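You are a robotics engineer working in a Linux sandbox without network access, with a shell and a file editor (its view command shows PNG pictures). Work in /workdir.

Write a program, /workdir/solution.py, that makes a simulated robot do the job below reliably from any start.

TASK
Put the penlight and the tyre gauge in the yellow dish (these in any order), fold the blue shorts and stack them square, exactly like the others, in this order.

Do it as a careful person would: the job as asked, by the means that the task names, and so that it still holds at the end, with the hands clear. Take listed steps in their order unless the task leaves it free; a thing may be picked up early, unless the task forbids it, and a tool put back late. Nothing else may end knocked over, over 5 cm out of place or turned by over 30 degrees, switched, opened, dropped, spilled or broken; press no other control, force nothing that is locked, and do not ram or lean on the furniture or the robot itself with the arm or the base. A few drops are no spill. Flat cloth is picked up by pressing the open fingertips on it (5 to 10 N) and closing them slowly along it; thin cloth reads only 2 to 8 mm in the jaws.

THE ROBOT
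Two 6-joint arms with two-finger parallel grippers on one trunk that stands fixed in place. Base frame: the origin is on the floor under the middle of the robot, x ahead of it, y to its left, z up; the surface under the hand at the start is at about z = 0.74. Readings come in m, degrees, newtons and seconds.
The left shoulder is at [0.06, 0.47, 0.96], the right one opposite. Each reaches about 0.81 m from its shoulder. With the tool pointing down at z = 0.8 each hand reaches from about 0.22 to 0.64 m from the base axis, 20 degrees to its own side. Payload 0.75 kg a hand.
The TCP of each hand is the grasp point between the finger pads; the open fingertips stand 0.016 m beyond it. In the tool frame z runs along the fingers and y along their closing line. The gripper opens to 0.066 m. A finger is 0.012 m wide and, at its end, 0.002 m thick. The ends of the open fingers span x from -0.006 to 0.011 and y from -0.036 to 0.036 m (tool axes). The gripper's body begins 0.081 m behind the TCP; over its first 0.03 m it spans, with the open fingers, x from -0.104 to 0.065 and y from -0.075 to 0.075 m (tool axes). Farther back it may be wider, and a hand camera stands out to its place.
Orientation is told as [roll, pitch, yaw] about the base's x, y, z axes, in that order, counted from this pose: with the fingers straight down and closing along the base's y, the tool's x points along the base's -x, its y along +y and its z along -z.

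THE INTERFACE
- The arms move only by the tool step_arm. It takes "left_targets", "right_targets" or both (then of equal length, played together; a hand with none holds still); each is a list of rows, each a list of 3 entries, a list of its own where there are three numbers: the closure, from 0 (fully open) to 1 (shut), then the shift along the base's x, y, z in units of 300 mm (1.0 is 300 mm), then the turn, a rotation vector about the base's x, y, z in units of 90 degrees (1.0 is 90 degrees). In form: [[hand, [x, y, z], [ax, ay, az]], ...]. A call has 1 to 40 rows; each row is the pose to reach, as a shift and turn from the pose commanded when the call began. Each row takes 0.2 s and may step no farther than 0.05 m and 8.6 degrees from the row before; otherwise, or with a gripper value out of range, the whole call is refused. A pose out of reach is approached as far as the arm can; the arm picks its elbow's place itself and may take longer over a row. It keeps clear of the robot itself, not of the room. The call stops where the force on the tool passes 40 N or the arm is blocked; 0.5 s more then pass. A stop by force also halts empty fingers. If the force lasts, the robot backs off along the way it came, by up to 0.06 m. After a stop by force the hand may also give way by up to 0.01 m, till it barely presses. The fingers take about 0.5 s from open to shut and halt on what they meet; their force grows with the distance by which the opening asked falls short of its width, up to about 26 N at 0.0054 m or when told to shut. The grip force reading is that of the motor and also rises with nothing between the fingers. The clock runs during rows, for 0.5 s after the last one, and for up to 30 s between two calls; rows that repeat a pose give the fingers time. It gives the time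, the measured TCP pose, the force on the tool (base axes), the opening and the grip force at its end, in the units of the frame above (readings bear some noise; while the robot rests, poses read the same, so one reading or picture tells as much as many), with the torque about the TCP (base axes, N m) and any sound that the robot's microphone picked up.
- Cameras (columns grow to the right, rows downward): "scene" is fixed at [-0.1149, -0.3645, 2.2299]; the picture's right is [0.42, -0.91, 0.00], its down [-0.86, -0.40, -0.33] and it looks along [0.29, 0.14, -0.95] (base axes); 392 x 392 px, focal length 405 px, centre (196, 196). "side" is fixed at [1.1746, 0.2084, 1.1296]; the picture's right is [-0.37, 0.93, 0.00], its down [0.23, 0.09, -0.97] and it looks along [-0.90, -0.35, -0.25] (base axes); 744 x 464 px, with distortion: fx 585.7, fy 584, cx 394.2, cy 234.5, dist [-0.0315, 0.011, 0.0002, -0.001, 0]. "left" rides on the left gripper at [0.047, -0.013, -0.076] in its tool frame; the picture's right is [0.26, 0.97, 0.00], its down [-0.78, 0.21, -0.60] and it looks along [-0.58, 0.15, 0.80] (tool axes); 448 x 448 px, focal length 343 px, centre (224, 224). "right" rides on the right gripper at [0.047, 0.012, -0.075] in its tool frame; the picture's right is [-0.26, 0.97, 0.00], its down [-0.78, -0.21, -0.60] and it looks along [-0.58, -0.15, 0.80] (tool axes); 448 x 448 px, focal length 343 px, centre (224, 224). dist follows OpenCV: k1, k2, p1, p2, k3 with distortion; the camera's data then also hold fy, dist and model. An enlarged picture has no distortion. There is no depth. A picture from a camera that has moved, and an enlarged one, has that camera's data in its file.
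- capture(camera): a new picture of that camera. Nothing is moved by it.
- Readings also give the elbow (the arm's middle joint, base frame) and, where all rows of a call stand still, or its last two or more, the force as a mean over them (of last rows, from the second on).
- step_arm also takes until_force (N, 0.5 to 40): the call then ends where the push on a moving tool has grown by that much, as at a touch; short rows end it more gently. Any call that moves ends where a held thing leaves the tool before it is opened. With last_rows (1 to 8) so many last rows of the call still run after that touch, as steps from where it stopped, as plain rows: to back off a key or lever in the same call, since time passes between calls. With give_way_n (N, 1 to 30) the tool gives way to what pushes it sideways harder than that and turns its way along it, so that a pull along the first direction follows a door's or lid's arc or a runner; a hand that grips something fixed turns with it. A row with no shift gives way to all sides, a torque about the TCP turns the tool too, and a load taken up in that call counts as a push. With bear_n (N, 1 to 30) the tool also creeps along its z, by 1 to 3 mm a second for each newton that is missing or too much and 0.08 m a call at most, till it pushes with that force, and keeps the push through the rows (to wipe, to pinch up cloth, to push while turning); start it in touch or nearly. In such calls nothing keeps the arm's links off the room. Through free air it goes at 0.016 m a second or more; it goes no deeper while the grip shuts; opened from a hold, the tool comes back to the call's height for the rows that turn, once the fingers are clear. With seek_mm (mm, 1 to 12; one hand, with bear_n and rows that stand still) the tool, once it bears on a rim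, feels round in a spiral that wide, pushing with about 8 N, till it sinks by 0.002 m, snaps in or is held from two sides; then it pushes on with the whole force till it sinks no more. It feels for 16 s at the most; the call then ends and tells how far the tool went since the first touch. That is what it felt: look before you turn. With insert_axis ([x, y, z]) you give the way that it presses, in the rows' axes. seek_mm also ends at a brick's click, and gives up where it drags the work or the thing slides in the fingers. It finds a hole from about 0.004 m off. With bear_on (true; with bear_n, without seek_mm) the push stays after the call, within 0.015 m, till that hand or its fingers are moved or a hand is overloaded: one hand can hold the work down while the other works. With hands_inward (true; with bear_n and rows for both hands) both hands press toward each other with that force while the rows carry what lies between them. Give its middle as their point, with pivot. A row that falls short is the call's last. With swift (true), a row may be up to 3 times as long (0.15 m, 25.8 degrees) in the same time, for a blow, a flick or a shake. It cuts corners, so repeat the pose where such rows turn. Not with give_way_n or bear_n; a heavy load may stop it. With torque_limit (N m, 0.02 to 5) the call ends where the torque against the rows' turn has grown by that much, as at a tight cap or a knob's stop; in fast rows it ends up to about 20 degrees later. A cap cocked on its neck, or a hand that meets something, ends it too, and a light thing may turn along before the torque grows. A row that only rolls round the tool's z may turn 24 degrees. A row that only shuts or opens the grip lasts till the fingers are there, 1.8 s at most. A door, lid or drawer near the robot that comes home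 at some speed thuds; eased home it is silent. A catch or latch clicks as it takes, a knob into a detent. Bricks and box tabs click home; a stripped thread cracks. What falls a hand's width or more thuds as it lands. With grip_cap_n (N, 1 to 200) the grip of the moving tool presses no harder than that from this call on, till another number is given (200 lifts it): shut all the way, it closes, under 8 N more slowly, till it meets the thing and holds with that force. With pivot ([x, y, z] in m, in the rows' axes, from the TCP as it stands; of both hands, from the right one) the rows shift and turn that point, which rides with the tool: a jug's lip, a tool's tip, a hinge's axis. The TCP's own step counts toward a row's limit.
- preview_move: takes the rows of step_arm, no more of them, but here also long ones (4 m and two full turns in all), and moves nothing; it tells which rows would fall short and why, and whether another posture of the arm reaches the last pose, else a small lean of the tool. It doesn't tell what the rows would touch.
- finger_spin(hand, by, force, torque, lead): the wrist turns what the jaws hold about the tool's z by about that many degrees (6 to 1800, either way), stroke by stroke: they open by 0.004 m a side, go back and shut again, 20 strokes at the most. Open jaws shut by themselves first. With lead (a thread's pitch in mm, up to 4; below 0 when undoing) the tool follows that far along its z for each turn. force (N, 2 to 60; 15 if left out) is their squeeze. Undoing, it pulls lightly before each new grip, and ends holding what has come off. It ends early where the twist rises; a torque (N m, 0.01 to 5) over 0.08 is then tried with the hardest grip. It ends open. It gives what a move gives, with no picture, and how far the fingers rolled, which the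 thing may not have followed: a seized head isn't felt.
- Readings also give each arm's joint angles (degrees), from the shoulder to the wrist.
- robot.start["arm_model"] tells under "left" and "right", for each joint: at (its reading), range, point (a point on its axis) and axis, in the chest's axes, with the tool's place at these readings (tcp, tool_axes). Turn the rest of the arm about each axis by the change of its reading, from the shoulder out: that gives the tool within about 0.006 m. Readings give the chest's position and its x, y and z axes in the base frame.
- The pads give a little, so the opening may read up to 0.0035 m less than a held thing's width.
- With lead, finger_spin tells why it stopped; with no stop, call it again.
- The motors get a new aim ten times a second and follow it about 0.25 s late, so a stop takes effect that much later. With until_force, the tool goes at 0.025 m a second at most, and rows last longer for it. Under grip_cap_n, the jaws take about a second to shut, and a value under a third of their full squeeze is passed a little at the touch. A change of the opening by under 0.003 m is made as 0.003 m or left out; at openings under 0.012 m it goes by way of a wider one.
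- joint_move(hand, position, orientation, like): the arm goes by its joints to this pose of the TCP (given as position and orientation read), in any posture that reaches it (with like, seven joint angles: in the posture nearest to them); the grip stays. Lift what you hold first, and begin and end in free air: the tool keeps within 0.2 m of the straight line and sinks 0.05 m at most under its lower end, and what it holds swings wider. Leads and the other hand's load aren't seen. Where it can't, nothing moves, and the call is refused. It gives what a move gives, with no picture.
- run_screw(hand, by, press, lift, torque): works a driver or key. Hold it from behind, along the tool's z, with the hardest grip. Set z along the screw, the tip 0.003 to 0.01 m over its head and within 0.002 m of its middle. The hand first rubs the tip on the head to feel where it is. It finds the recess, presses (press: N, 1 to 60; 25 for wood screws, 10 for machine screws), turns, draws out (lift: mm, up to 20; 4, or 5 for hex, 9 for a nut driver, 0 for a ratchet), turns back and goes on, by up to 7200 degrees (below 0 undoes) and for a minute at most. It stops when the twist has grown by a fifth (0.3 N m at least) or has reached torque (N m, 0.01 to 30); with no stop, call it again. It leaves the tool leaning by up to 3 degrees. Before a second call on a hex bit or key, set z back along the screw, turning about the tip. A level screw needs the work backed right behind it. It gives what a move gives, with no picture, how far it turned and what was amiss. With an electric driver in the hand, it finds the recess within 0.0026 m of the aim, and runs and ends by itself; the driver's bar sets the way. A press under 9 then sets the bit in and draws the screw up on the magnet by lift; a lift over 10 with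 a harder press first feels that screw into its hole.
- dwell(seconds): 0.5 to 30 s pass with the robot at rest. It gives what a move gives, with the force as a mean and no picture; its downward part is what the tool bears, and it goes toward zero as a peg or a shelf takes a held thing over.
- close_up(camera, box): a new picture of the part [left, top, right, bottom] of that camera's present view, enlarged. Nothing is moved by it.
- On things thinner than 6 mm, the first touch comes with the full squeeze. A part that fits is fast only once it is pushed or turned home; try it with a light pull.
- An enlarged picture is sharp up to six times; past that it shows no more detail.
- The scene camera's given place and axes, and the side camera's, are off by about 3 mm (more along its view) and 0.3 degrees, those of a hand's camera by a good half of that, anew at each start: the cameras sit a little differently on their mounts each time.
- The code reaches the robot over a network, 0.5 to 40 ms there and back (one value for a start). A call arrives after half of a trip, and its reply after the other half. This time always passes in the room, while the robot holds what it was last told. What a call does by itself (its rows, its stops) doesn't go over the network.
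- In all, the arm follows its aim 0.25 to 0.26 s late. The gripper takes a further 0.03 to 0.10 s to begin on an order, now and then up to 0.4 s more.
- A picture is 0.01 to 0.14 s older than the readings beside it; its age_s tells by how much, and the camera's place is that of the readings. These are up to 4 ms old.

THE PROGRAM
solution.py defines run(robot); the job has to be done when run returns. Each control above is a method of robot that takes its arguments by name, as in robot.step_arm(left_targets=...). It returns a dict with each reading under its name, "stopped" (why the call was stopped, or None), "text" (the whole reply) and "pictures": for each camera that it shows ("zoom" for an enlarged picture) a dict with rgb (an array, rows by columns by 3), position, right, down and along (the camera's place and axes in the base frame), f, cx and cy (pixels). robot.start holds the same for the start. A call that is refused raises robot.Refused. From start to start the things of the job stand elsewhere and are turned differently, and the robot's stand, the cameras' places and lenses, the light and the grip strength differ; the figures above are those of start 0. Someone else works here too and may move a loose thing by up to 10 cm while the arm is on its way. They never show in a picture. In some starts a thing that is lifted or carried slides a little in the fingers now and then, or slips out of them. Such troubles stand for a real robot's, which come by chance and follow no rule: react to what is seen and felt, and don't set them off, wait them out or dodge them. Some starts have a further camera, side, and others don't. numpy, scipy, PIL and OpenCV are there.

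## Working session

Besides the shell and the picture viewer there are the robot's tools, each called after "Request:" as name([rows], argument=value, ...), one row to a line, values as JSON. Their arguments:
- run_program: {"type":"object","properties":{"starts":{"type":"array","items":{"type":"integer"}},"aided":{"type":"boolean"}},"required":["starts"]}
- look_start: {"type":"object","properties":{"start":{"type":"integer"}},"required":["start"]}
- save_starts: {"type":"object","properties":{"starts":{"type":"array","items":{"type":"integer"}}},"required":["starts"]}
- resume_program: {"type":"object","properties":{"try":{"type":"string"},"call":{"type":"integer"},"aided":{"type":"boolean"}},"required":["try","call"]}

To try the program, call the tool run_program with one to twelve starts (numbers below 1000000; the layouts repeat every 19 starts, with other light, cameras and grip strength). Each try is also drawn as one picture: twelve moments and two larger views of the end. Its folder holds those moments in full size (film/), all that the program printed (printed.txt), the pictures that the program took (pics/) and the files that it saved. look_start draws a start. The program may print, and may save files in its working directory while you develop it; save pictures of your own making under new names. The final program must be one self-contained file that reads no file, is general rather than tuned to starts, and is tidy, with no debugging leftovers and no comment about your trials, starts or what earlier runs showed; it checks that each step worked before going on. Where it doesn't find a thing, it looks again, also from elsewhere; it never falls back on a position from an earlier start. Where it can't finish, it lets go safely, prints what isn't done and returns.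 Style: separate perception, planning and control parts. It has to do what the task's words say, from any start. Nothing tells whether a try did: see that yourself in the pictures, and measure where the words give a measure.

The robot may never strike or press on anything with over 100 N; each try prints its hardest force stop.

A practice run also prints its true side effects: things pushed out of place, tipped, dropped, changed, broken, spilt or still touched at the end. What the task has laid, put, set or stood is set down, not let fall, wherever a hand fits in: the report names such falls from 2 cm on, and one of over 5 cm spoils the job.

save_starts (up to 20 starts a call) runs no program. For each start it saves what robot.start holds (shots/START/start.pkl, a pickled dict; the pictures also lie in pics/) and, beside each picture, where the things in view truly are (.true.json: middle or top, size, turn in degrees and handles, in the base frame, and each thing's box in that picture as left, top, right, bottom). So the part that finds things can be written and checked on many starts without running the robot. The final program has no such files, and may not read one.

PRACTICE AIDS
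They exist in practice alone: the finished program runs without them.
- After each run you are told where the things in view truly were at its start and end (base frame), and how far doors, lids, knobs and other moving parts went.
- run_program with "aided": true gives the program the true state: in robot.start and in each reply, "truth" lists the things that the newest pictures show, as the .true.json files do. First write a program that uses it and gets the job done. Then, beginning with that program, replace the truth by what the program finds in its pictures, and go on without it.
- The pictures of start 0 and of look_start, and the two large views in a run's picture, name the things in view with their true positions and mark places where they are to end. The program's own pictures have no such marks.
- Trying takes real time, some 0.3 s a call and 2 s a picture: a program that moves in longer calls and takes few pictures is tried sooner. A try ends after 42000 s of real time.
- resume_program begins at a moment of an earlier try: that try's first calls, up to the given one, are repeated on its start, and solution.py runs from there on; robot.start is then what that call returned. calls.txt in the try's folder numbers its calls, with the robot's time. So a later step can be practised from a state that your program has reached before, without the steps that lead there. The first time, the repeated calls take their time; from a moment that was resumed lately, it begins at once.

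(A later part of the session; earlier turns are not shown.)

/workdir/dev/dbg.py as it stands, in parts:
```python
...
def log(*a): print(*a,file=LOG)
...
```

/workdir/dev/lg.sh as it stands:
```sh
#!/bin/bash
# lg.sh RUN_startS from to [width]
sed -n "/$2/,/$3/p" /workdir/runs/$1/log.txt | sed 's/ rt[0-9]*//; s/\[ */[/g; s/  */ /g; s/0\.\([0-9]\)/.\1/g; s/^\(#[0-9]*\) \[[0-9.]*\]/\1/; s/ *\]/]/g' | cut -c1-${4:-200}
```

```bash
cd /workdir; for d in runs/033_start* runs/034_start*; do echo "== $d"; grep -E "^(STAGE|SETBACK)|^#" $d/log.txt | awk '/^#/{if(match($0,/\[[0-9.]+ rt[0-9]+\]/)) t=substr($0,RSTART+1,RLENGTH-2); next} {printf "%s(%s) ", ($1=="SETBACK"? "!!" $2 "_" $4 "_" $5 "_" $6 :$2), t}'; echo; done | sed 's/\.[0-9] rt/\//g'
```

```text
== runs/033_start152
room(105/83) corner(123/190) hung(165/672) lay(165/672) flat(176/842) line(221/1209) halved(238/1397) packed(285/2309) fetched(325/3357) stacked(359/4258) square(365/4272) !!forced___(365/4272) off(365/4272) corner(422/5582) chain(422/5582) legs(518/6670) trail(518/6670) hung(562/6998) lay(562/6998) 
== runs/033_start154
room(105/79) corner(132/149) hung(186/846) lay(186/846) flat(199/965) line(241/1254) halved(258/1424) packed(322/2877) !!the_are_not_folded(328/3036) corner(328/3036) chain(328/3036) !!the_corners_are_not(524/6656) corner(524/6656) chain(524/6656) 
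== runs/033_start155
room(108/85) corner(127/220) hung(172/744) lay(172/744) flat(182/866) line(246/1378) halved(262/1555) packed(308/2553) fetched(364/4114) stacked(406/5290) square(411/5301) push(411/5301) pushed(480/5509) end(498/5524) 
== runs/033_start156
room(105/79) corner(119/135) hung(168/758) lay(168/758) flat(180/906) line(226/1235) halved(242/1401) packed(291/2416) !!the_are_not_folded(298/2589) corner(298/2589) chain(298/2589) !!the_corners_are_not(502/6317) corner(502/6317) chain(502/6317) 
== runs/033_start159
room(108/85) corner(126/209) hung(165/635) lay(165/635) flat(177/793) !!the_middle_is_not(221/1109) corner(221/1109) chain(221/1109) legs(293/1903) trail(293/1903) hung(336/2580) lay(336/2580) flat(349/2819) !!the_middle_is_not(393/3497) corner(393/3497) chain(393/3497) !!the_corners_are_not(605/6743) corner(605/6743) chain(605/6743) 
== runs/033_start160
room(106/89) corner(134/158) hung(204/963) lay(204/963) flat(216/1068) line(270/1477) halved(286/1768) packed(329/2653) !!the_are_not_folded(336/2833) corner(336/2833) chain(336/2833) !!the_corners_are_not(532/6454) corner(532/6454) chain(532/6454) 
== runs/033_start162
room(110/87) corner(128/232) hung(167/651) lay(167/651) flat(178/798) line(231/1220) halved(247/1406) packed(292/2212) !!the_are_not_folded(298/2381) corner(298/2381) chain(298/2381) !!the_corners_are_not(500/6173) corner(500/6173) chain(500/6173) 
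== runs/033_start165
!!the_is_not_to(72/51) !!the_is_not_to(116/81) room(119/83) corner(149/138) hung(186/566) lay(186/566) flat(197/698) !!the_middle_is_not(247/1147) corner(247/1147) chain(247/1147) !!the_corners_are_not(465/4361) corner(465/4361) chain(465/4361) !!the_corners_are_not(513/5102) corner(513/5102) chain(513/5102) !!the_corners_are_not(561/5783) corner(561/5783) chain(561/5783) legs(618/6404) trail(618/6404) hung(661/6716) lay(661/6716) flat(673/6825) 
== runs/033_start166
room(106/96) corner(125/231) hung(165/794) lay(165/794) flat(177/937) !!the_hand_does_not(217/1203) corner(217/1203) chain(225/1274) legs(404/3960) trail(404/3960) !!the_is_not_found(419/4164) corner(419/4164) chain(419/4164) legs(475/4999) trail(475/4999) hung(517/5548) lay(517/5548) flat(528/5721) line(579/6352) halved(594/6517) 
== runs/033_start167
room(105/80) corner(121/129) hung(157/547) lay(157/547) flat(169/671) line(222/1129) halved(240/1315) packed(285/2053) fetched(325/3093) stacked(359/4053) back(365/4066) packed(405/5205) !!the_are_not_folded(411/5377) off(411/5377) corner(436/6083) chain(436/6083) 
== runs/033_start168
room(107/84) corner(125/243) hung(162/650) lay(162/650) flat(174/799) line(224/1176) halved(241/1362) packed(285/2138) fetched(324/3336) stacked(361/4412) square(366/4419) !!forced___(366/4419) off(366/4419) corner(414/5587) chain(414/5587) 
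== runs/033_start170
room(107/85) corner(140/333) hung(176/717) lay(176/717) flat(186/848) line(240/1234) halved(256/1401) packed(301/2173) fetched(325/2751) stacked(357/3639) square(363/3643) !!forced___(363/3643) off(363/3643) corner(413/4992) chain(413/4992) 
== runs/034_start171
room(122/118) corner(140/288) hung(184/1132) lay(184/1132) flat(196/1338) line(246/2101) halved(263/2426) packed(307/3186) !!forced___(313/3324) corner(313/3324) retake(313/3324) retaken(377/3861) chain(377/3861) legs(456/4795) trail(456/4795) hung(498/5273) lay(498/5273) flat(509/5445) line(595/6550) halved(612/6730) packed(658/7261) fetched(699/8003) 
== runs/034_start173
room(157/145) corner(188/266) hung(233/990) lay(233/990) flat(258/1407) !!the_ends_are_not(430/4452) corner(430/4452) retake(430/4452) retaken(450/4618) chain(496/5238) legs(562/6024) trail(562/6024) !!the_is_not_found(605/6482) corner(605/6482) chain(613/6561) legs(747/8025) trail(747/8025) 
== runs/034_start175
room(110/108) corner(129/329) hung(166/950) lay(166/950) flat(177/1145) !!the_middle_is_not(228/1890) corner(228/1890) retake(228/1890) retaken(243/1978) hung(270/2470) lay(270/2470) flat(282/2647) !!the_middle_is_not(333/3293) corner(333/3293) retake(333/3293) retaken(348/3366) hung(376/3771) lay(376/3771) flat(387/3952) !!the_middle_is_not(439/4557) corner(439/4557) retake(439/4557) retaken(455/4672) hung(491/5195) lay(491/5195) !!the_do_not_lie(526/5743) corner(526/5743) chain(536/5871) legs(680/7402) trail(680/7402) !!the_is_not_found(695/7546) corner(695/7546) chain(695/7546) 
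== runs/034_start176
room(111/109) corner(153/243) hung(189/929) lay(189/929) flat(199/1095) line(253/1884) !!forced___(253/1884) corner(253/1884) retake(253/1884) retaken(271/2011) hung(299/2510) lay(299/2510) flat(309/2655) line(377/3514) halved(393/3796) !!forced___(393/3796) corner(393/3796) retake(393/3796) retaken(409/3873) hung(449/4471) lay(449/4471) !!the_do_not_lie(480/4974) corner(480/4974) chain(490/5105) legs(525/5511) trail(525/5511) !!the_is_not_found(541/5665) corner(541/5665) chain(541/5665) legs(620/6533) trail(620/6533) !!the_is_not_found(636/6662) corner(636/6662) chain(636/6662) legs(682/7052) trail(682/7052) hung(727/7459) lay(727/7459) flat(737/7590) 
== runs/034_start178
room(111/110) corner(128/287) hung(177/1236) lay(177/1236) flat(189/1452) line(237/2154) halved(254/2479) packed(298/3261) !!forced___(304/3418) corner(304/3418) retake(304/3418) retaken(338/3704) chain(439/5100) legs(468/5447) trail(468/5447) !!the_is_not_found(483/5611) corner(483/5611) chain(483/5611) legs(609/7099) trail(609/7099) hung(651/7491) lay(651/7491) flat(663/7658) 
== runs/034_start179
room(142/277) corner(172/370) hung(242/1512) lay(242/1512) flat(254/1711) line(322/2617) halved(340/2929) packed(385/3673) !!the_are_not_folded(391/3797) corner(391/3797) retake(391/3797) retaken(408/3944) hung(535/5764) lay(535/5764) !!the_do_not_lie(571/6274) corner(571/6274) chain(580/6393) legs(615/6719) trail(615/6719) !!the_is_not_found(636/6877) corner(636/6877) chain(636/6877) legs(714/7721) trail(714/7721) !!the_is_not_found(730/7891) corner(730/7891) chain(730/7891) 
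== runs/034_start181
room(105/100) corner(122/294) hung(166/1075) lay(166/1075) flat(177/1265) line(242/2213) halved(259/2498) !!the_fold_is_not(332/3995) corner(332/3995) retake(332/3995) retaken(352/4123) chain(440/5282) legs(621/7243) trail(621/7243) hung(662/7690) lay(662/7690) flat(673/7845) 
== runs/034_start183
room(127/122) corner(159/344) hung(196/1003) lay(196/1003) flat(208/1218) line(259/1921) halved(275/2261) packed(321/3095) !!forced___(327/3219) corner(327/3219) retake(327/3219) retaken(344/3367) chain(418/4455) legs(633/7053) trail(633/7053) !!the_is_not_found(649/7157) corner(649/7157) chain(649/7157) legs(689/7570) trail(689/7570) hung(731/8030) lay(731/8030) flat(742/8182) 
== runs/034_start184
room(106/107) corner(135/209) hung(171/874) lay(171/874) !!the_do_not_lie(206/1590) corner(206/1590) chain(216/1750) legs(307/3035) trail(307/3035) !!the_is_not_found(323/3214) corner(323/3214) chain(323/3214) legs(469/4935) trail(469/4935) hung(518/5538) lay(518/5538) flat(529/5713) !!the_hand_does_not(552/5911) corner(552/5911) retake(552/5911) retaken(588/6272) chain(671/7230) legs(737/7999) trail(737/7999) 
== runs/034_start186
room(133/124) corner(148/200) chain(230/1633) legs(266/2203) trail(266/2203) !!the_is_not_found(281/2393) corner(281/2393) chain(281/2393) legs(332/3124) trail(332/3124) hung(376/3645) lay(376/3645) flat(388/3832) line(483/4995) halved(500/5261) packed(544/5984) !!forced___(550/6087) corner(550/6087) retake(550/6087) retaken(612/6460) chain(612/6460) legs(699/7239) trail(699/7239) !!the_is_not_found(715/7405) corner(715/7405) chain(715/7405) 
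== runs/034_start188
room(111/119) corner(130/357) hung(171/1107) lay(171/1107) flat(182/1275) line(235/2063) halved(252/2413) !!forced___(252/2413) corner(252/2413) retake(252/2413) retaken(268/2492) chain(317/3226) legs(352/3740) trail(352/3740) !!the_is_not_found(367/3909) corner(367/3909) chain(367/3909) legs(516/5768) trail(516/5768) !!the_is_not_found(531/5917) corner(531/5917) chain(531/5917) legs(659/7315) trail(659/7315) hung(707/7908) lay(707/7908) flat(718/8077) 
== runs/034_start189
room(132/274) corner(151/513) chain(208/1469) legs(308/2861) trail(308/2861) hung(351/3389) lay(351/3389) flat(362/3548) line(443/4579) halved(458/4824) packed(504/5571) !!the_are_not_folded(510/5679) corner(510/5679) retake(510/5679) retaken(546/5958) chain(595/6544) legs(726/7868) trail(726/7868) 
```

```bash
cd /workdir; cat dev/fake.py dev/ft24.py dev/ed.py; ls runs | tail -5; ls dev
```

```text
# kinematic stand-in for the robot: checks that solution.py's rows are legal and reachable
import sys,copy,json,os
sys.path.insert(0,'/workdir/dev'); from util import load,truth,pic
os.makedirs('/tmp/fk',exist_ok=True); os.chdir('/tmp/fk')
exec(open('/workdir/solution.py').read())
class Fake:
    class Refused(Exception): pass
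    def __init__(s,i):
        s.start=load(i); s.T=list({**truth(i,'side'),**truth(i)}.values()); s.start['truth']=s.T; s.r=dict(s.start); s.t=0
        s.c={h:(np.array(s.r[h+'_position']),Rotation.from_euler('xyz',s.r[h+'_orientation'],degrees=True).as_matrix()@DOWN) for h in HANDS}
    def step_arm(s,**k):
        c0=dict(s.c); n=len(k.get('left_targets') or k['right_targets']); assert n<=40; worst={}
        for i in range(n):
            for h in HANDS:
                if h+'_targets' not in k: continue
                g,d,w=k[h+'_targets'][i]; p=c0[h][0]+0.3*np.array(d); R=Rotation.from_rotvec(np.array(w)*np.pi/2).as_matrix()@c0[h][1]
                assert np.linalg.norm(p-s.c[h][0])<0.0501 and angle_between(R,s.c[h][1])<8.6
                s.c[h]=(p,R); worst[h]=min(worst.get(h,99),float(posture(h,p,R).slack))
                s.r[h+'_opening']=max(0.005,0.066*(1-g)); s.r[h+'_grip_force']=25.; s.r[h+'_position']=p; s.r[h+'_orientation']=Rotation.from_matrix(R@DOWN).as_euler('xyz',degrees=True); s.r[h+'_contact_force']=[0,-10*SIDE[h],12]
            worst['gap']=min(worst.get('gap',99),1000*float(clearance(s.c['left'][0],s.c['left'][1][None],s.c['right'][0],s.c['right'][1][None])[0,0]))
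        s.t+=0.2*n+0.5; bad={a:round(b) for a,b in worst.items() if b<0}
        return {**s.r,'clock':s.t,'stopped':None,'text':f'BAD {bad}' if bad else 'clock'}
    def capture(s,camera): return {'pictures':s.start['pictures'],'truth':s.T}
    def close_up(s,**k): return {'pictures':{'zoom':s.start['pictures']['scene']},'truth':s.T}
    def put(s,A,B,C,D,N):
        t=next(t for t in s.T if t['name']=='blue shorts'); t['own_corners']=[list(x) for x in (A,B,C,D)]; t['neck']=list(N)
    def parked(s):
        for h in HANDS: s.c[h]=(np.array([0.24,0.45*SIDE[h],1.0]),tool_axes(0.)); s.r[h+'_position']=s.c[h][0]; s.r[h+'_orientation']=[0,0,0]; s.start[h+'_position']=s.c[h][0]
        return s
exec(open('/workdir/dev/fake.py').read())
import pickle; PILES=pickle.load(open('/workdir/dev/piles.pkl','rb'))
TR={2:(.665,.421,-2),4:(.6,.48,8),8:(.64,.48,0),13:(.645,.47,-6)}
for i in (map(int,sys.argv[1:]) if sys.argv[1:] else range(19)):
    f=Fake(i); r=Spy(f); log('=====',i); T=truth(i); w=Workplace(r); dish=Box(Frame(np.array(T['yellow dish inside']['top'][:2]),90.),.15,.104)
    t=T.get('grey laundry tray'); t=(*t['centre'][:2],t['yaw']) if t else TR[i]; tray=Box(Frame(np.array(t[:2]),t[2]),.3,.23); g=tray_aside(w.table,tray)
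    w.tray=home=tray; w.pile=Frame(*PILES[i]); a=w.arms; Td=Tidier(w); w.look_for=lambda n:dish
    def las(*x,**k): a.park(); return None,None
    w.look_at_shorts=las
    seq=iter([tray,tray._replace(frame=g)]); w.look_at_tray=lambda:next(seq); tray=tray._replace(frame=g)
    def lp(goal=None): a.park(); w.pile=goal or w.pile
    w.look_at_pile=lp; tip_near=lambda v,p:Tip(p,None,1); line=FOLDING_LINE; pa=pile_aside(w.table,w.pile,dish); E=[]; times={}
    def go(name,fn):
        log('STAGE',name); t0=f.t
        try: return fn()
        except Exception as ex:
            import traceback; E.append(name+':'+repr(ex)+str([l.name for l in traceback.extract_tb(ex.__traceback__)][2:5]))
        finally: times[name]=round(f.t-t0)
    def things():
        nb=Box(Frame(np.array([.5,.3]),0),.07,.02); rel=relay_place(w.table,home,nb); w.cameras.held_patch=lambda *x:np.random.rand(9,9)>.5*(i%2)
        hh=w.hands.holds_thing; w.hands.holds_thing=lambda h:True
        w.hands.hover({'left':Pinch(at((.35,.3),TABLE),30,.052,45)}); Td.set_down('left',rel); a.park(); w.hands.hover({'right':Pinch(at(rel.origin,TABLE),rel.angle+90,.052,45)})
        assert picking_hand(Box(rel,.07,.02))=='right'; assert Td.carry_to_dish('penlight',dish.frame); times['relay']=rel.origin.round(2); w.hands.holds_thing=hh; a.park()
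    go('things',things)
    go('room',lambda:(Td.slide_tray(g),Td.slide_pile(pa,0.03))); F=Folder(w); SP=Spreader(w)
    class V:
        def coloured(s,c): return None
    w.cameras.hand_view=lambda *x,**k:V()
    def corner():
        p=at(tray.frame.world((-0.04,0.085)),0.747); w.hands.hover({'left':Pinch(p,t[2]+90,0.045,10)},height=0.05); assert SP.pinch_or_leave('left',p)
    go('corner',corner)
    SP.second_corner=lambda:Tip(a.position('left')[:2]+(0.115,-0.075),direction(160),1)
    spans={0.38:iter([0.25,0.335,0.335,0.335,0.335]),0.72:iter([0.47,0.63,0.675,0.5,0.675])}
    def stretch(l,p=0):
        v=next(spans[l]) if l in spans else {0.45:0.41,0.26:0.205}.get(l)
        if v:
            ap=unit(a.position('left')-a.position('right')); d=(v-w.hands.span())/2; a.shift({h:d*SIDE[h]*ap for h in HANDS})
        return v
    w.hands.stretch=stretch
    def sec(): assert SP.take_second_corner()
    go('spread',sec)
    gaps=iter([None,.06,.06,.06,.04,.01,.01,.01,.01,.01,.01,.01,.01,.01,.01])
    def ih(v,c,g):
        x=next(gaps)
        return x and np.array([(F.near+.045,line-.028-x/2),(F.near+.045,line-.028+x/2)])
    inner_hem_corners=ih
    waist=go('flat',F.lay_flat)
    edge_point=lambda v,c,fr,*x:fr.world((0.005,0))
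    def retake(tag):
        e=w.waist_corner; keep=dict(a.aim),dict(f.c),dict(f.r),a.readings
        class VV: seen=None
        def las3(*x,**k): a.park(); return VV(),None
        w.look_at_shorts=las3; globals()['cloth_tips']=lambda *x:[Tip(e.origin,direction(e.angle+(-45 if tag=='flat' else 45)))]; globals()['tip_near']=lambda v,p,r=0:Tip(p,None,1)
        def fn():
            ok=SP.take_corner_from_table(e); y=yaw_of(a.aim['left'].axes); times[tag+'yaw']=round(wrapped(y-e.angle)); assert ok or touches(w.tray,e.origin,.01)
            if ok: SP.raise_clear('left'); SP.trail_from_corner(15,0.075)
        go('retake '+tag,fn); a.aim,f.c,f.r,a.readings=keep; w.look_at_shorts=las; w.waist_corner=e
    retake('flat')
    go('halve',lambda:F.halve(waist)); retake('strip')
    x0=max(F.near+0.035,0.275)-0.03
    measure_strip=lambda v,c:(Frame(np.array([x0,0.235]),-90.),0.); strip_edge=lambda v,c,s,al,side:0. if side<0 else 0.245+0.1*(al-0.16)
    def cp(aside,hold):
        a.park(); fr=Frame(aside.world((0.105,-0.02)),aside.angle); return Box(fr,.28,.305),hold[:2]+(-0.012,0)
    F.check_pack=cp; S=stacking_place(w.table,dish)
    go('across',F.fold_across); x=go('aside',lambda:F.set_aside(S)); retake('pack'); go('fetch',lambda:Td.slide_pile(S,0.02))
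    if x: H=go('stack',lambda:F.lay_on_pile(*x))
    a.park(); go('back',lambda:F.take_back(H)); x=go('aside',lambda:F.set_aside(S)); H=go('stack',lambda:F.lay_on_pile(*x)); a.park()
    def nf(): a.park(); raise Setback('x')
    w.find_shorts=nf
    go('off',SP.take_off_pile); go('room2',lambda:(w.look_at_pile(),Td.slide_pile(pa,0.03)))
    w.beside_pile=lambda v:True; w.on_table=lambda v:True
    ys=iter([None,0.2,None,None,None,0.0,-0.05,0.1,None,None,0.05,-0.1,0.0,0,0,0])
    def ft(v,c,way):
        y=next(ys); return None if y is None else Tip(np.array([max(0.36,F.near+0.1),-way[1]*y]),-np.array(way),1.)
    farthest_tip=ft
    go('chain',SP.take_farthest_corners)
    cloth_tips=lambda *x:[Tip(np.array([F.front+0.06,0.015+0.17*s]),unit((0.7,-0.7*s)),.7) for s in (1,-1)]
    def las2(*x,**k):
        a.park(); v=V(); v.seen=None; return v,None
    w.look_at_shorts=las2
    def tw(): assert SP.take_trailing_waistband()
    go('trailing',tw); waist=go('flat2',F.lay_flat); go('halve2',lambda:F.halve(waist)); go('across2',F.fold_across)
    go('chain2',SP.take_farthest_corners)
    go('down',SP.put_down); a.park()
    seq=iter([tray,home]); go('tray',lambda:Td.slide_tray(home.frame)); a.park()
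    print(i,round(f.t),np.array(w.table).round(2),E,{k:v for k,v in times.items() if 'yaw' in k or k=='relay'},flush=True)
def sub(path,a,b,cnt=1):
    path='/workdir/src/'+path; s=open(path).read(); assert a in s,(path,a[:60]); open(path,'w').write(s.replace(a,b) if cnt==0 else s.replace(a,b,cnt))
def between(path,a,b,new):
    path='/workdir/src/'+path; s=open(path).read(); i=s.index(a); j=s.index(b,i+1) if b else len(s); open(path,'w').write(s[:i]+new+s[j:])
034_start183
034_start184
034_start186
034_start188
034_start189
dbg.py
ds_c.py
e1.py
e10.py
e11.py
e12.py
e13.py
e14.py
e15.py
e16.py
e17.py
e18.py
e19.py
e2.py
e20.py
e21.py
e22.py
e23.py
e24.py
e24base.py
e3.py
e4.py
e5.py
e6.py
e7.py
e8.py
e9.py
ed.py
fake.py
final.sh
ft11.py
ft12.py
ft13.py
ft16.py
ft17.py
ft19.py
ft22.py
ft23.py
ft24.py
ft8.py
ft9.py
ids.py
kin_test.py
lg.sh
lib.py
lib0.py
mark.py
mk.sh
p33.py
piles.pkl
rows.py
show.py
src_031
src_032
src_033
src_034
stages.py
t_band.py
t_c.py
t_cd.py
t_chain.py
t_corner.py
t_dish.py
t_dish2.py
t_evid0.py
t_evid1.py
t_evid2.py
t_flat.py
t_hang.py
t_hint.py
t_lay.py
t_mid.py
t_neck.py
t_new.py
t_over.py
t_pack2.py
t_pack3.py
t_pack4.py
t_pat.py
t_pat2.py
t_pile.py
t_plan.py
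t_push.py
t_push2.py
t_push3.py
t_re.py
t_rounds.py
t_second.py
t_shear.py
t_stack.py
t_stk.py
t_tails.py
t_things.py
t_tow.py
t_trail.py
t_trail2.py
t_trail3.py
t_tray.py
t_twist.py
t_union.py
t_waist.py
t_weak.py
t_x.py
tips.pkl
util.py
wrap.py
x21.py
```

```bash
cd /workdir; cat dev/t_trail.py; cat dev/lib.py | head -40; cat dev/t_band.py; python3 dev/t_trail.py 034
```

```text
# t_trail.py RUNS : each look at the trailing shorts, with the true corners
src=open('/workdir/dev/stages.py').read().split("if __name__")[0]; exec(src)
ims=[]
for d in runs(sys.argv[1]):
    L=open(d+'/log.txt').read()
    for q in pics_of(d):
        if q['stage']=='trail' and q['cam']=='zoom':
            p=pic(q['file']); ok='None' not in q['next']
            ims.append(show(zoom_view(p),txt=f"{d.split('start')[1]} #{q['n']} {ok}",size=300))
save(grid(ims,5),'a'); print(len(ims))
import sys,glob,os,json,re; sys.path.insert(0,'/workdir/dev')
from util import load,truth,grid,save,pic
for _f in ['a_geometry','a_plans']+sorted(os.path.basename(x)[:-3] for x in glob.glob('/workdir/src/b_*.py')): exec(open(f'/workdir/src/{_f}.py').read())
np.set_printoptions(precision=3,suppress=True,linewidth=200)
def show(v,mask=None,pts=(),lines=(),txt='',size=None):
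    "top view drawn with +x up, +y left"
    im=np.clip(v.rgb*(240/max(np.percentile(v.rgb,98),100)),0,255).astype(np.uint8)*v.seen[...,None].astype(np.uint8)
    if mask is not None: im[mask^ndimage.binary_erosion(mask)]=(255,255,0)
    im=np.ascontiguousarray(im.transpose(1,0,2)[::-1,::-1]); n=len(im); k=(size or n)/n
    if size: im=cv2.resize(im,(size,size),interpolation=cv2.INTER_AREA if k<1 else cv2.INTER_LINEAR)
    px=lambda p:tuple(int(round(k*(n-0.5-c))) for c in v.pixels(p)[::-1])
    C=[(255,0,0),(0,255,0),(255,0,255),(0,255,255),(255,128,0),(255,255,255)]
    for j,p in enumerate(pts):
        if p is not None:
            for q in np.atleast_2d(p): cv2.circle(im,px(q),3,C[j%6],1)
    for j,l in enumerate(lines): cv2.polylines(im,[np.array([px(p) for p in l])],True,C[j%6],1)
    cv2.putText(im,txt,(2,12),0,0.42,(255,0,0),1); return im
src=open('/workdir/dev/stages.py').read().split("if __name__")[0]; exec(src)
ims=[]
for spec in sys.argv[1].split(','):
    r,st,k=spec.split(':'); d='/workdir/runs/'+r
    q=[q for q in pics_of(d) if q['stage']==st and q['cam']=='zoom'][int(k)]
    m=re.search(r'cloth (\[\[.*\]\]) neck (\[[^\]]*\])',q['line']); C=np.array(eval(m[1])); n=np.array(eval(m[2]))
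    v=TopView(pic(q['file']),C[2:,:2].mean(0),0.22,TABLE+0.005,0.0008)
    im=show(v,pts=[C[2:,:2],n[:2]],size=550)[150:420].copy(); im=np.clip((im.astype(float)-20)*1.5,0,255).astype(np.uint8); cv2.putText(im,spec+(' P+' if C[0,1]>C[1,1] else ' P-'),(2,12),0,0.45,(255,0,0),1); ims.append(im)
save(grid(ims,3),'a')
24
```

View /workdir/view/a.png

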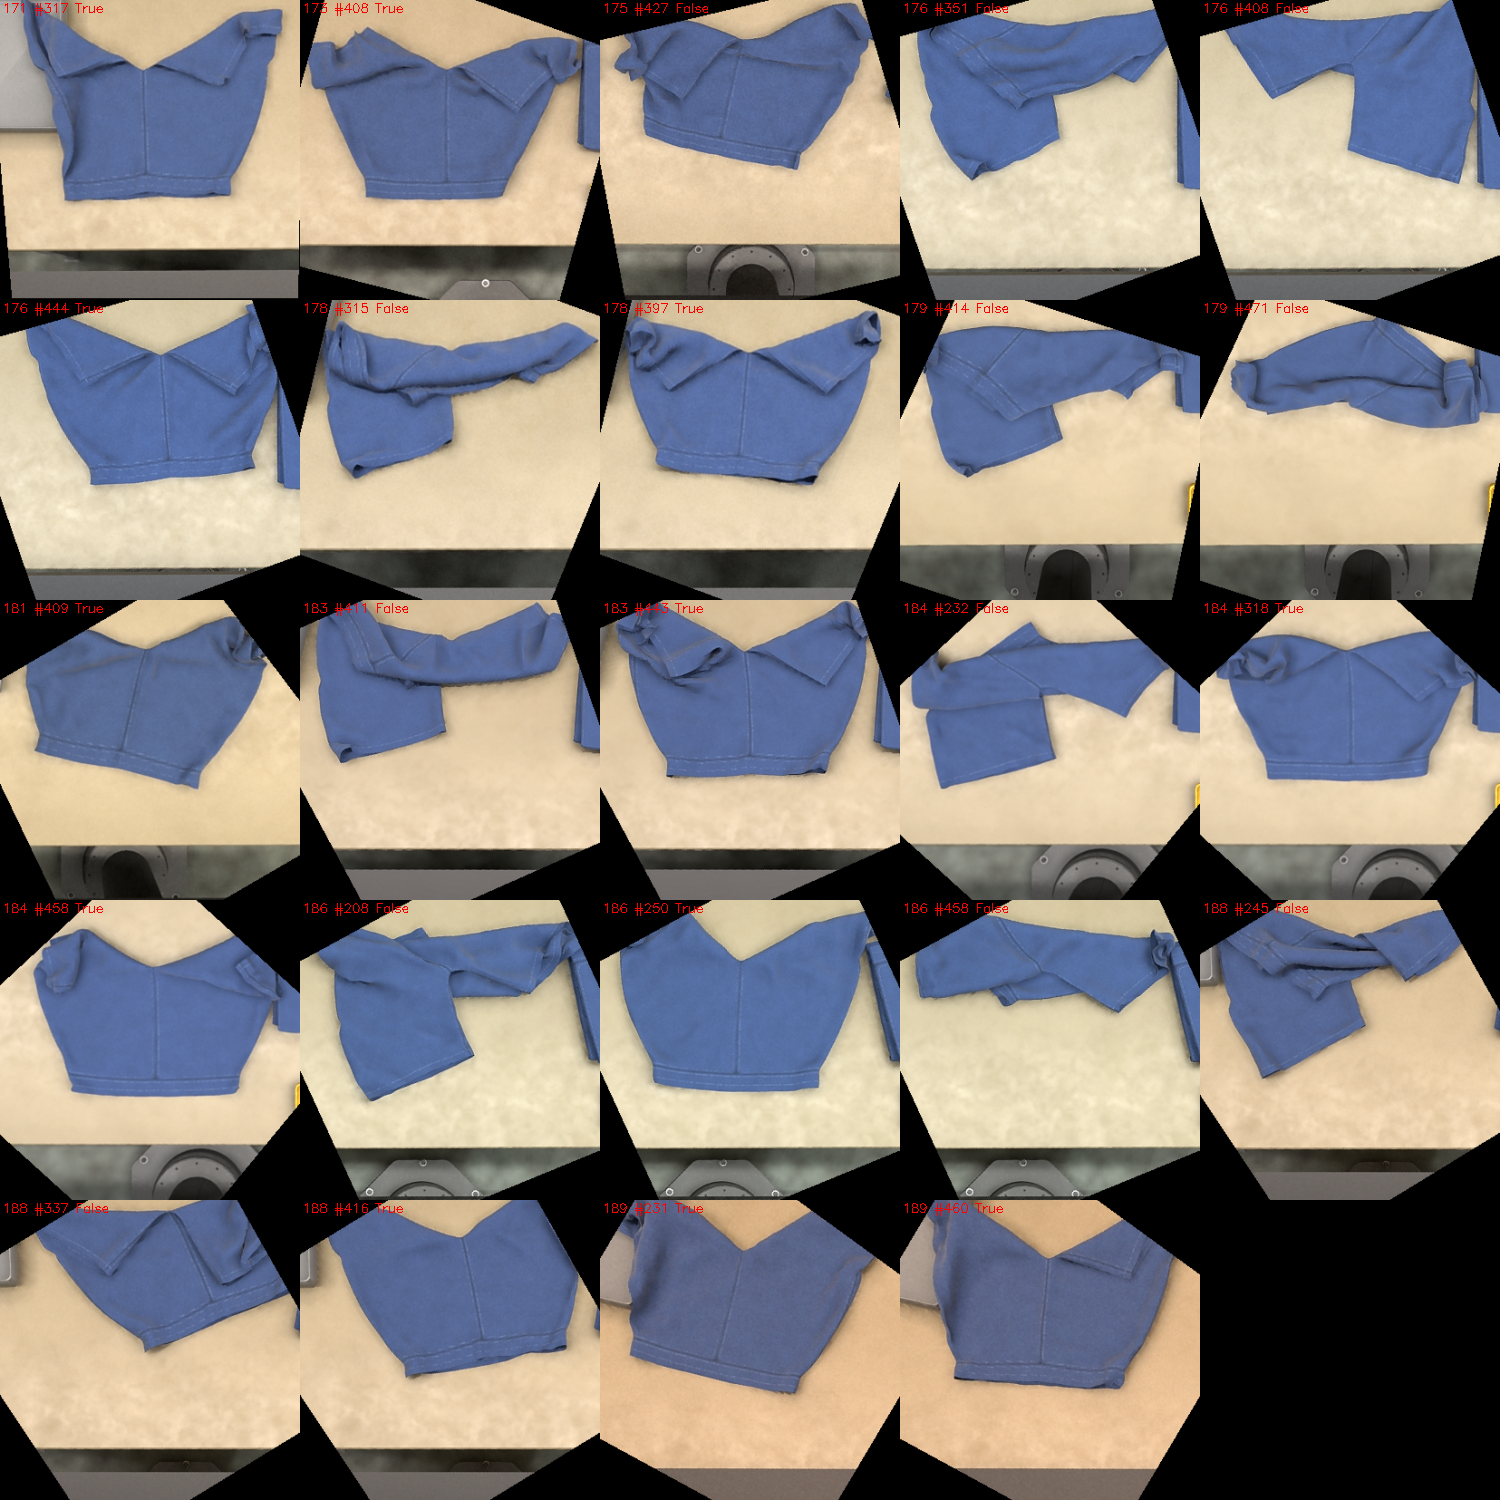

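```bash
cd /workdir; cat > dev/t_str.py <<'E'
import re,glob,numpy as np
for f in sorted(glob.glob('/workdir/runs/034_start*/log.txt')):
    seq=[]; st=''
    for l in open(f):
        if l.startswith('STAGE'): st=l.split()[1]
        if 'stretch<' in l or 'stretch<stretch' in l:
            m=re.findall(r'[lr] \[([^\]]*)\] e\[([^\]]*)\] F\[([^\]]*)\] o([\d.]+)',l)
            if len(m)==2:
                P=[np.array(x[0].split(),float) for x in m]; F=[np.array(x[2].split(),float) for x in m]
                ap=(P[0]-P[1]); s=np.linalg.norm(ap); seq.append(f"{s*1000:.0f}:{(F[1]-F[0])@ap/s/2:.0f}"); o=[x[3] for x in m]
        elif '= span 0.38' in l: print(f.split('start')[1][:3],st,' '.join(seq),o); seq=[]
        elif '= span' in l: seq=[]
E
python3 dev/t_str.py; dev/lg.sh 034_start186 250 275 210
```

```text
171 corner 284:5 308:3 325:7 332:12 332:9 ['0.0026', '0.0054']
171 trail 285:4 308:4 334:4 348:8 348:4 ['0.0032', '0.0043']
173 corner 284:5 308:4 329:5 337:10 337:6 ['0.0019', '0.0016']
173 trail 273:6 280:11 280:7 ['0.0035', '0.0029']
175 corner 286:4 305:6 314:11 314:7 ['0.0018', '0.0038']
175 retaken 289:5 304:6 311:11 311:7 ['0.0032', '0.0046']
175 retaken 288:4 309:5 317:10 317:5 ['0.0038', '0.0046']
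175 retaken 284:4 305:5 320:8 319:5 ['0.0035', '0.0021']
176 corner 288:5 305:7 312:12 312:7 ['0.0025', '0.0036']
176 retaken 288:5 312:4 336:4 347:10 348:4 ['0.0036', '0.0042']
176 retaken 288:4 311:5 327:7 340:11 339:8 ['0.0028', '0.0042']
176 trail 284:4 308:3 330:3 344:8 358:11 357:8 ['0.0087', '0.0034']
178 corner 283:5 307:4 326:5 334:12 334:8 ['0.0019', '0.0036']
178 retaken 283:4 308:4 334:5 356:5 377:6 394:8 ['0.0029', '0.0077']
178 retaken 285:4 308:4 332:5 356:5 373:6 389:9 ['0.0029', '0.0024']
178 trail 287:4 306:5 318:9 318:5 ['0.0043', '0.007']
179 corner 291:3 314:4 339:3 363:4 388:2 ['0.0023', '0.0023']
179 corner 286:5 311:4 327:7 334:11 335:9 ['0.0023', '0.0038']
179 retaken 285:3 312:3 337:3 360:4 385:4 ['0.0029', '0.0038']
179 retaken 287:4 312:3 336:4 359:4 384:4 ['0.0029', '0.0023']
179 retaken 286:4 310:5 330:6 344:9 344:5 ['0.0029', '0.0043']
181 corner 285:6 310:4 320:9 319:3 ['0.0023', '0.0042']
181 retaken 288:3 314:4 337:4 357:4 376:6 389:10 ['0.002', '0.0042']
181 trail 286:4 309:4 330:5 343:8 344:5 ['0.0038', '0.0042']
183 corner 291:3 313:5 323:10 323:5 ['0.0022', '0.0036']
183 retaken 287:4 309:4 334:5 351:8 365:11 365:7 ['0.0045', '0.0036']
183 trail 285:4 309:4 327:6 337:9 337:5 ['0.0028', '0.0022']
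184 corner 284:5 300:8 313:10 313:5 ['0.0024', '0.0041']
184 trail 286:4 309:3 330:5 340:10 340:6 ['0.0034', '0.0038']
186 corner 280:5 294:8 293:3 ['0.0022', '0.0034']
186 trail 283:4 305:4 324:6 334:10 334:6 ['0.0038', '0.0024']
188 corner 285:5 309:5 321:9 321:4 ['0.0027', '0.0027']
188 trail 288:4 310:4 327:6 339:10 339:8 ['0.0031', '0.0037']
189 trail 289:4 314:4 338:4 352:8 352:2 ['0.0071', '0.0034']
#250 close_up scene cloth [[.779, .305, .783], [.763, -.281, .756], [.413, -.146, .746], [.427, .214, .749]] neck [.405, .037, .742] open .72 top .783
 = nearest_waist_ends {'left': Tip(point=array([.421, .223]), inward=array([.566, -.824]), sharpness=np.float32(.63338536)), 'right': Tip(point=array([.409, -.137]), inward=array([.629, .777]), sharpness=np.flo
#251 hover<pinch_tip | l [.434 .208 .817] e[3 -1 6] F[1 -1 1] o.0451 g0 y-110 t1
#252 capture left
 = tip_near ([.429, .214], [.686, -.728], .6230492)
#253 press<pinch | l [.435 .205 .763] e[3 -2 9] F[1 0 2] o.0451 g0 y-110 t1
#254 _bear<press | l [.437 .203 .757] e[4 -3 14] F[-1 1 9] o.0449 g0 y-110 t1
#255 _bear<press | l [.438 .203 .757] e[5 -3 17] F[-3 2 13] o.0446 g0 y-110 t2
#256 shut<pinch | l [.44 .202 .758] e[8 -4 17] F[1 1 14] o.0084 g26 y-110 t2
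#257 pinch<pinch_or_leave | l [.434 .206 .769] e[-6 4 -14] F[0 0 -2] o.0082 g26 y-110 t2
#258 hover<pinch_tip | r [.42 -.127 .817] e[1 -3 7] F[0 0 0] o.0454 g0 y106 t2
#259 capture right
 = tip_near ([.419, -.147], [.654, .756], .66266507)
#260 press<pinch | r [.425 -.127 .761] e[0 -1 8] F[0 2 1] o.0454 g0 y106 t2
#261 _bear<press | r [.426 -.126 .757] e[1 0 14] F[-2 -2 10] o.0451 g0 y106 t2
#262 shut<pinch | r [.427 -.124 .755] e[2 1 13] F[0 1 10] o.0024 g33 y106 t1
#263 pinch<pinch_or_leave | r [.419 -.131 .764] e[-9 -7 -17] F[-1 1 -2] o.0024 g33 y106 t5
#264 hangs_by_waist<take_trailing_waistband | l [.466 .136 1.299] e[6 -4 -1] F[-5 4 -6] o.0036 g34 y-20 t54 | r [.463 -.138 1.298] e[3 2 -2] F[-4 -3 -6] o.0024 g33 y22 t54
#265 stretch<stretch | l [.471 .141 1.29] e[11 -11 -10] F[4 -3 4] o.0036 g33 y-19 t53 | r [.469 -.142 1.286] e[9 10 -14] F[5 4 5] o.0024 g33 y21 t53
#266 stretch<stretch | l [.473 .152 1.286] e[13 -12 -14] F[5 -3 4] o.0036 g33 y-19 t53 | r [.47 -.153 1.286] e[10 10 -14] F[5 5 6] o.0024 g33 y21 t53
#267 stretch<stretch | l [.471 .161 1.286] e[11 -15 -14] F[5 -6 4] o.0038 g33 y-20 t53 | r [.468 -.163 1.286] e[9 13 -14] F[4 6 5] o.0024 g34 y22 t53
#268 stretch<stretch | l [.469 .166 1.284] e[8 -22 -16] F[4 -10 4] o.0038 g33 y-20 t53 | r [.466 -.168 1.285] e[6 20 -15] F[4 11 5] o.0024 g33 y23 t52
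#269 stretch<stretch | l [.469 .166 1.284] e[8 -18 -16] F[0 -6 -4] o.0038 g33 y-20 t53 | r [.466 -.168 1.285] e[6 16 -15] F[0 7 -2] o.0024 g33 y23 t52
 = span .38 .334
#270 capture scene cloth [[.443, .228, .827], [.523, -.207, .809], [.458, -.167, 1.27], [.468, .161, 1.28]] neck [.475, -.006, 1.3] open .14 top 1.303
STAGE hung 
STAGE lay
#271 lay<lay_flat | l [.254 .241 1.267] e[9 -11 2] F[2 -3 3] o.0036 g33 y-20 t15 | r [.247 -.081 1.269] e[2 1 4] F[-2 -4 -7] o.0024 g34 y21 t30
#272 lay<lay_flat | l [.656 .24 .776] e[-4 -12 1] F[-2 -2 2] o.0036 g33 y-21 t15 | r [.653 -.072 .778] e[-7 10 3] F[1 4 1] o.0024 g33 y21 t45
#273 close_up scene cloth [[.321, .282, .741], [.338, -.168, .753], [.653, -.082, .766], [.654, .242, .767]] neck [.678, .078, .788] open .63 top .79
 = inner_hem_corners [[.378, .059], [.366, .095]]
#274 release<lay_flat | l [.661 .249 .776] e[0 -3 1] F[2 0 1] o.0446 g0 y-20 t15 | r [.659 -.082 .777] e[-1 0 2] F[2 0 2] o.0451 g0 y21 t45
#275 withdraw<release | l [.645 .255 .83] e[-1 -1 -23] F[8 -3 0] o.0446 g0 y-20 t14 | r [.621 -.107 .813] e[-3 -4 -25] F[5 3 -1] o.0451 g0 y21 t43
#376 withdraw<release | l [.521 .141 .838] e[-4 2 -25] F[0 0 -2] o.0444 g0 y95 t5
#377 park<leave_lying | l [.113 .729 1.006] e[3 -1 6] F[0 3 2] o.0444 g0 y45 t0
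#378 close_up scene cloth [[.457, .031, .751], [.446, .119, .742], [.541, .131, .747], [.564, .255, .742]] neck [.55, .302, .757] open .31 top .783
 = outermost_tip ([.527, .135], [-.509, .861], .5855856)
#379 hover<take_corner_from_table | l [.523 .143 .817] e[2 -1 7] F[0 -1 1] o.0307 g0 y95 t2
#380 capture left
 = tip_near ([.537, .129], [-.475, .88], .5966386)
#381 press<pinch | l [.528 .14 .759] e[2 -1 7] F[0 0 2] o.0307 g0 y95 t2
#382 _bear<press | l [.53 .139 .757] e[4 -3 15] F[-2 2 10] o.0307 g0 y95 t1
```

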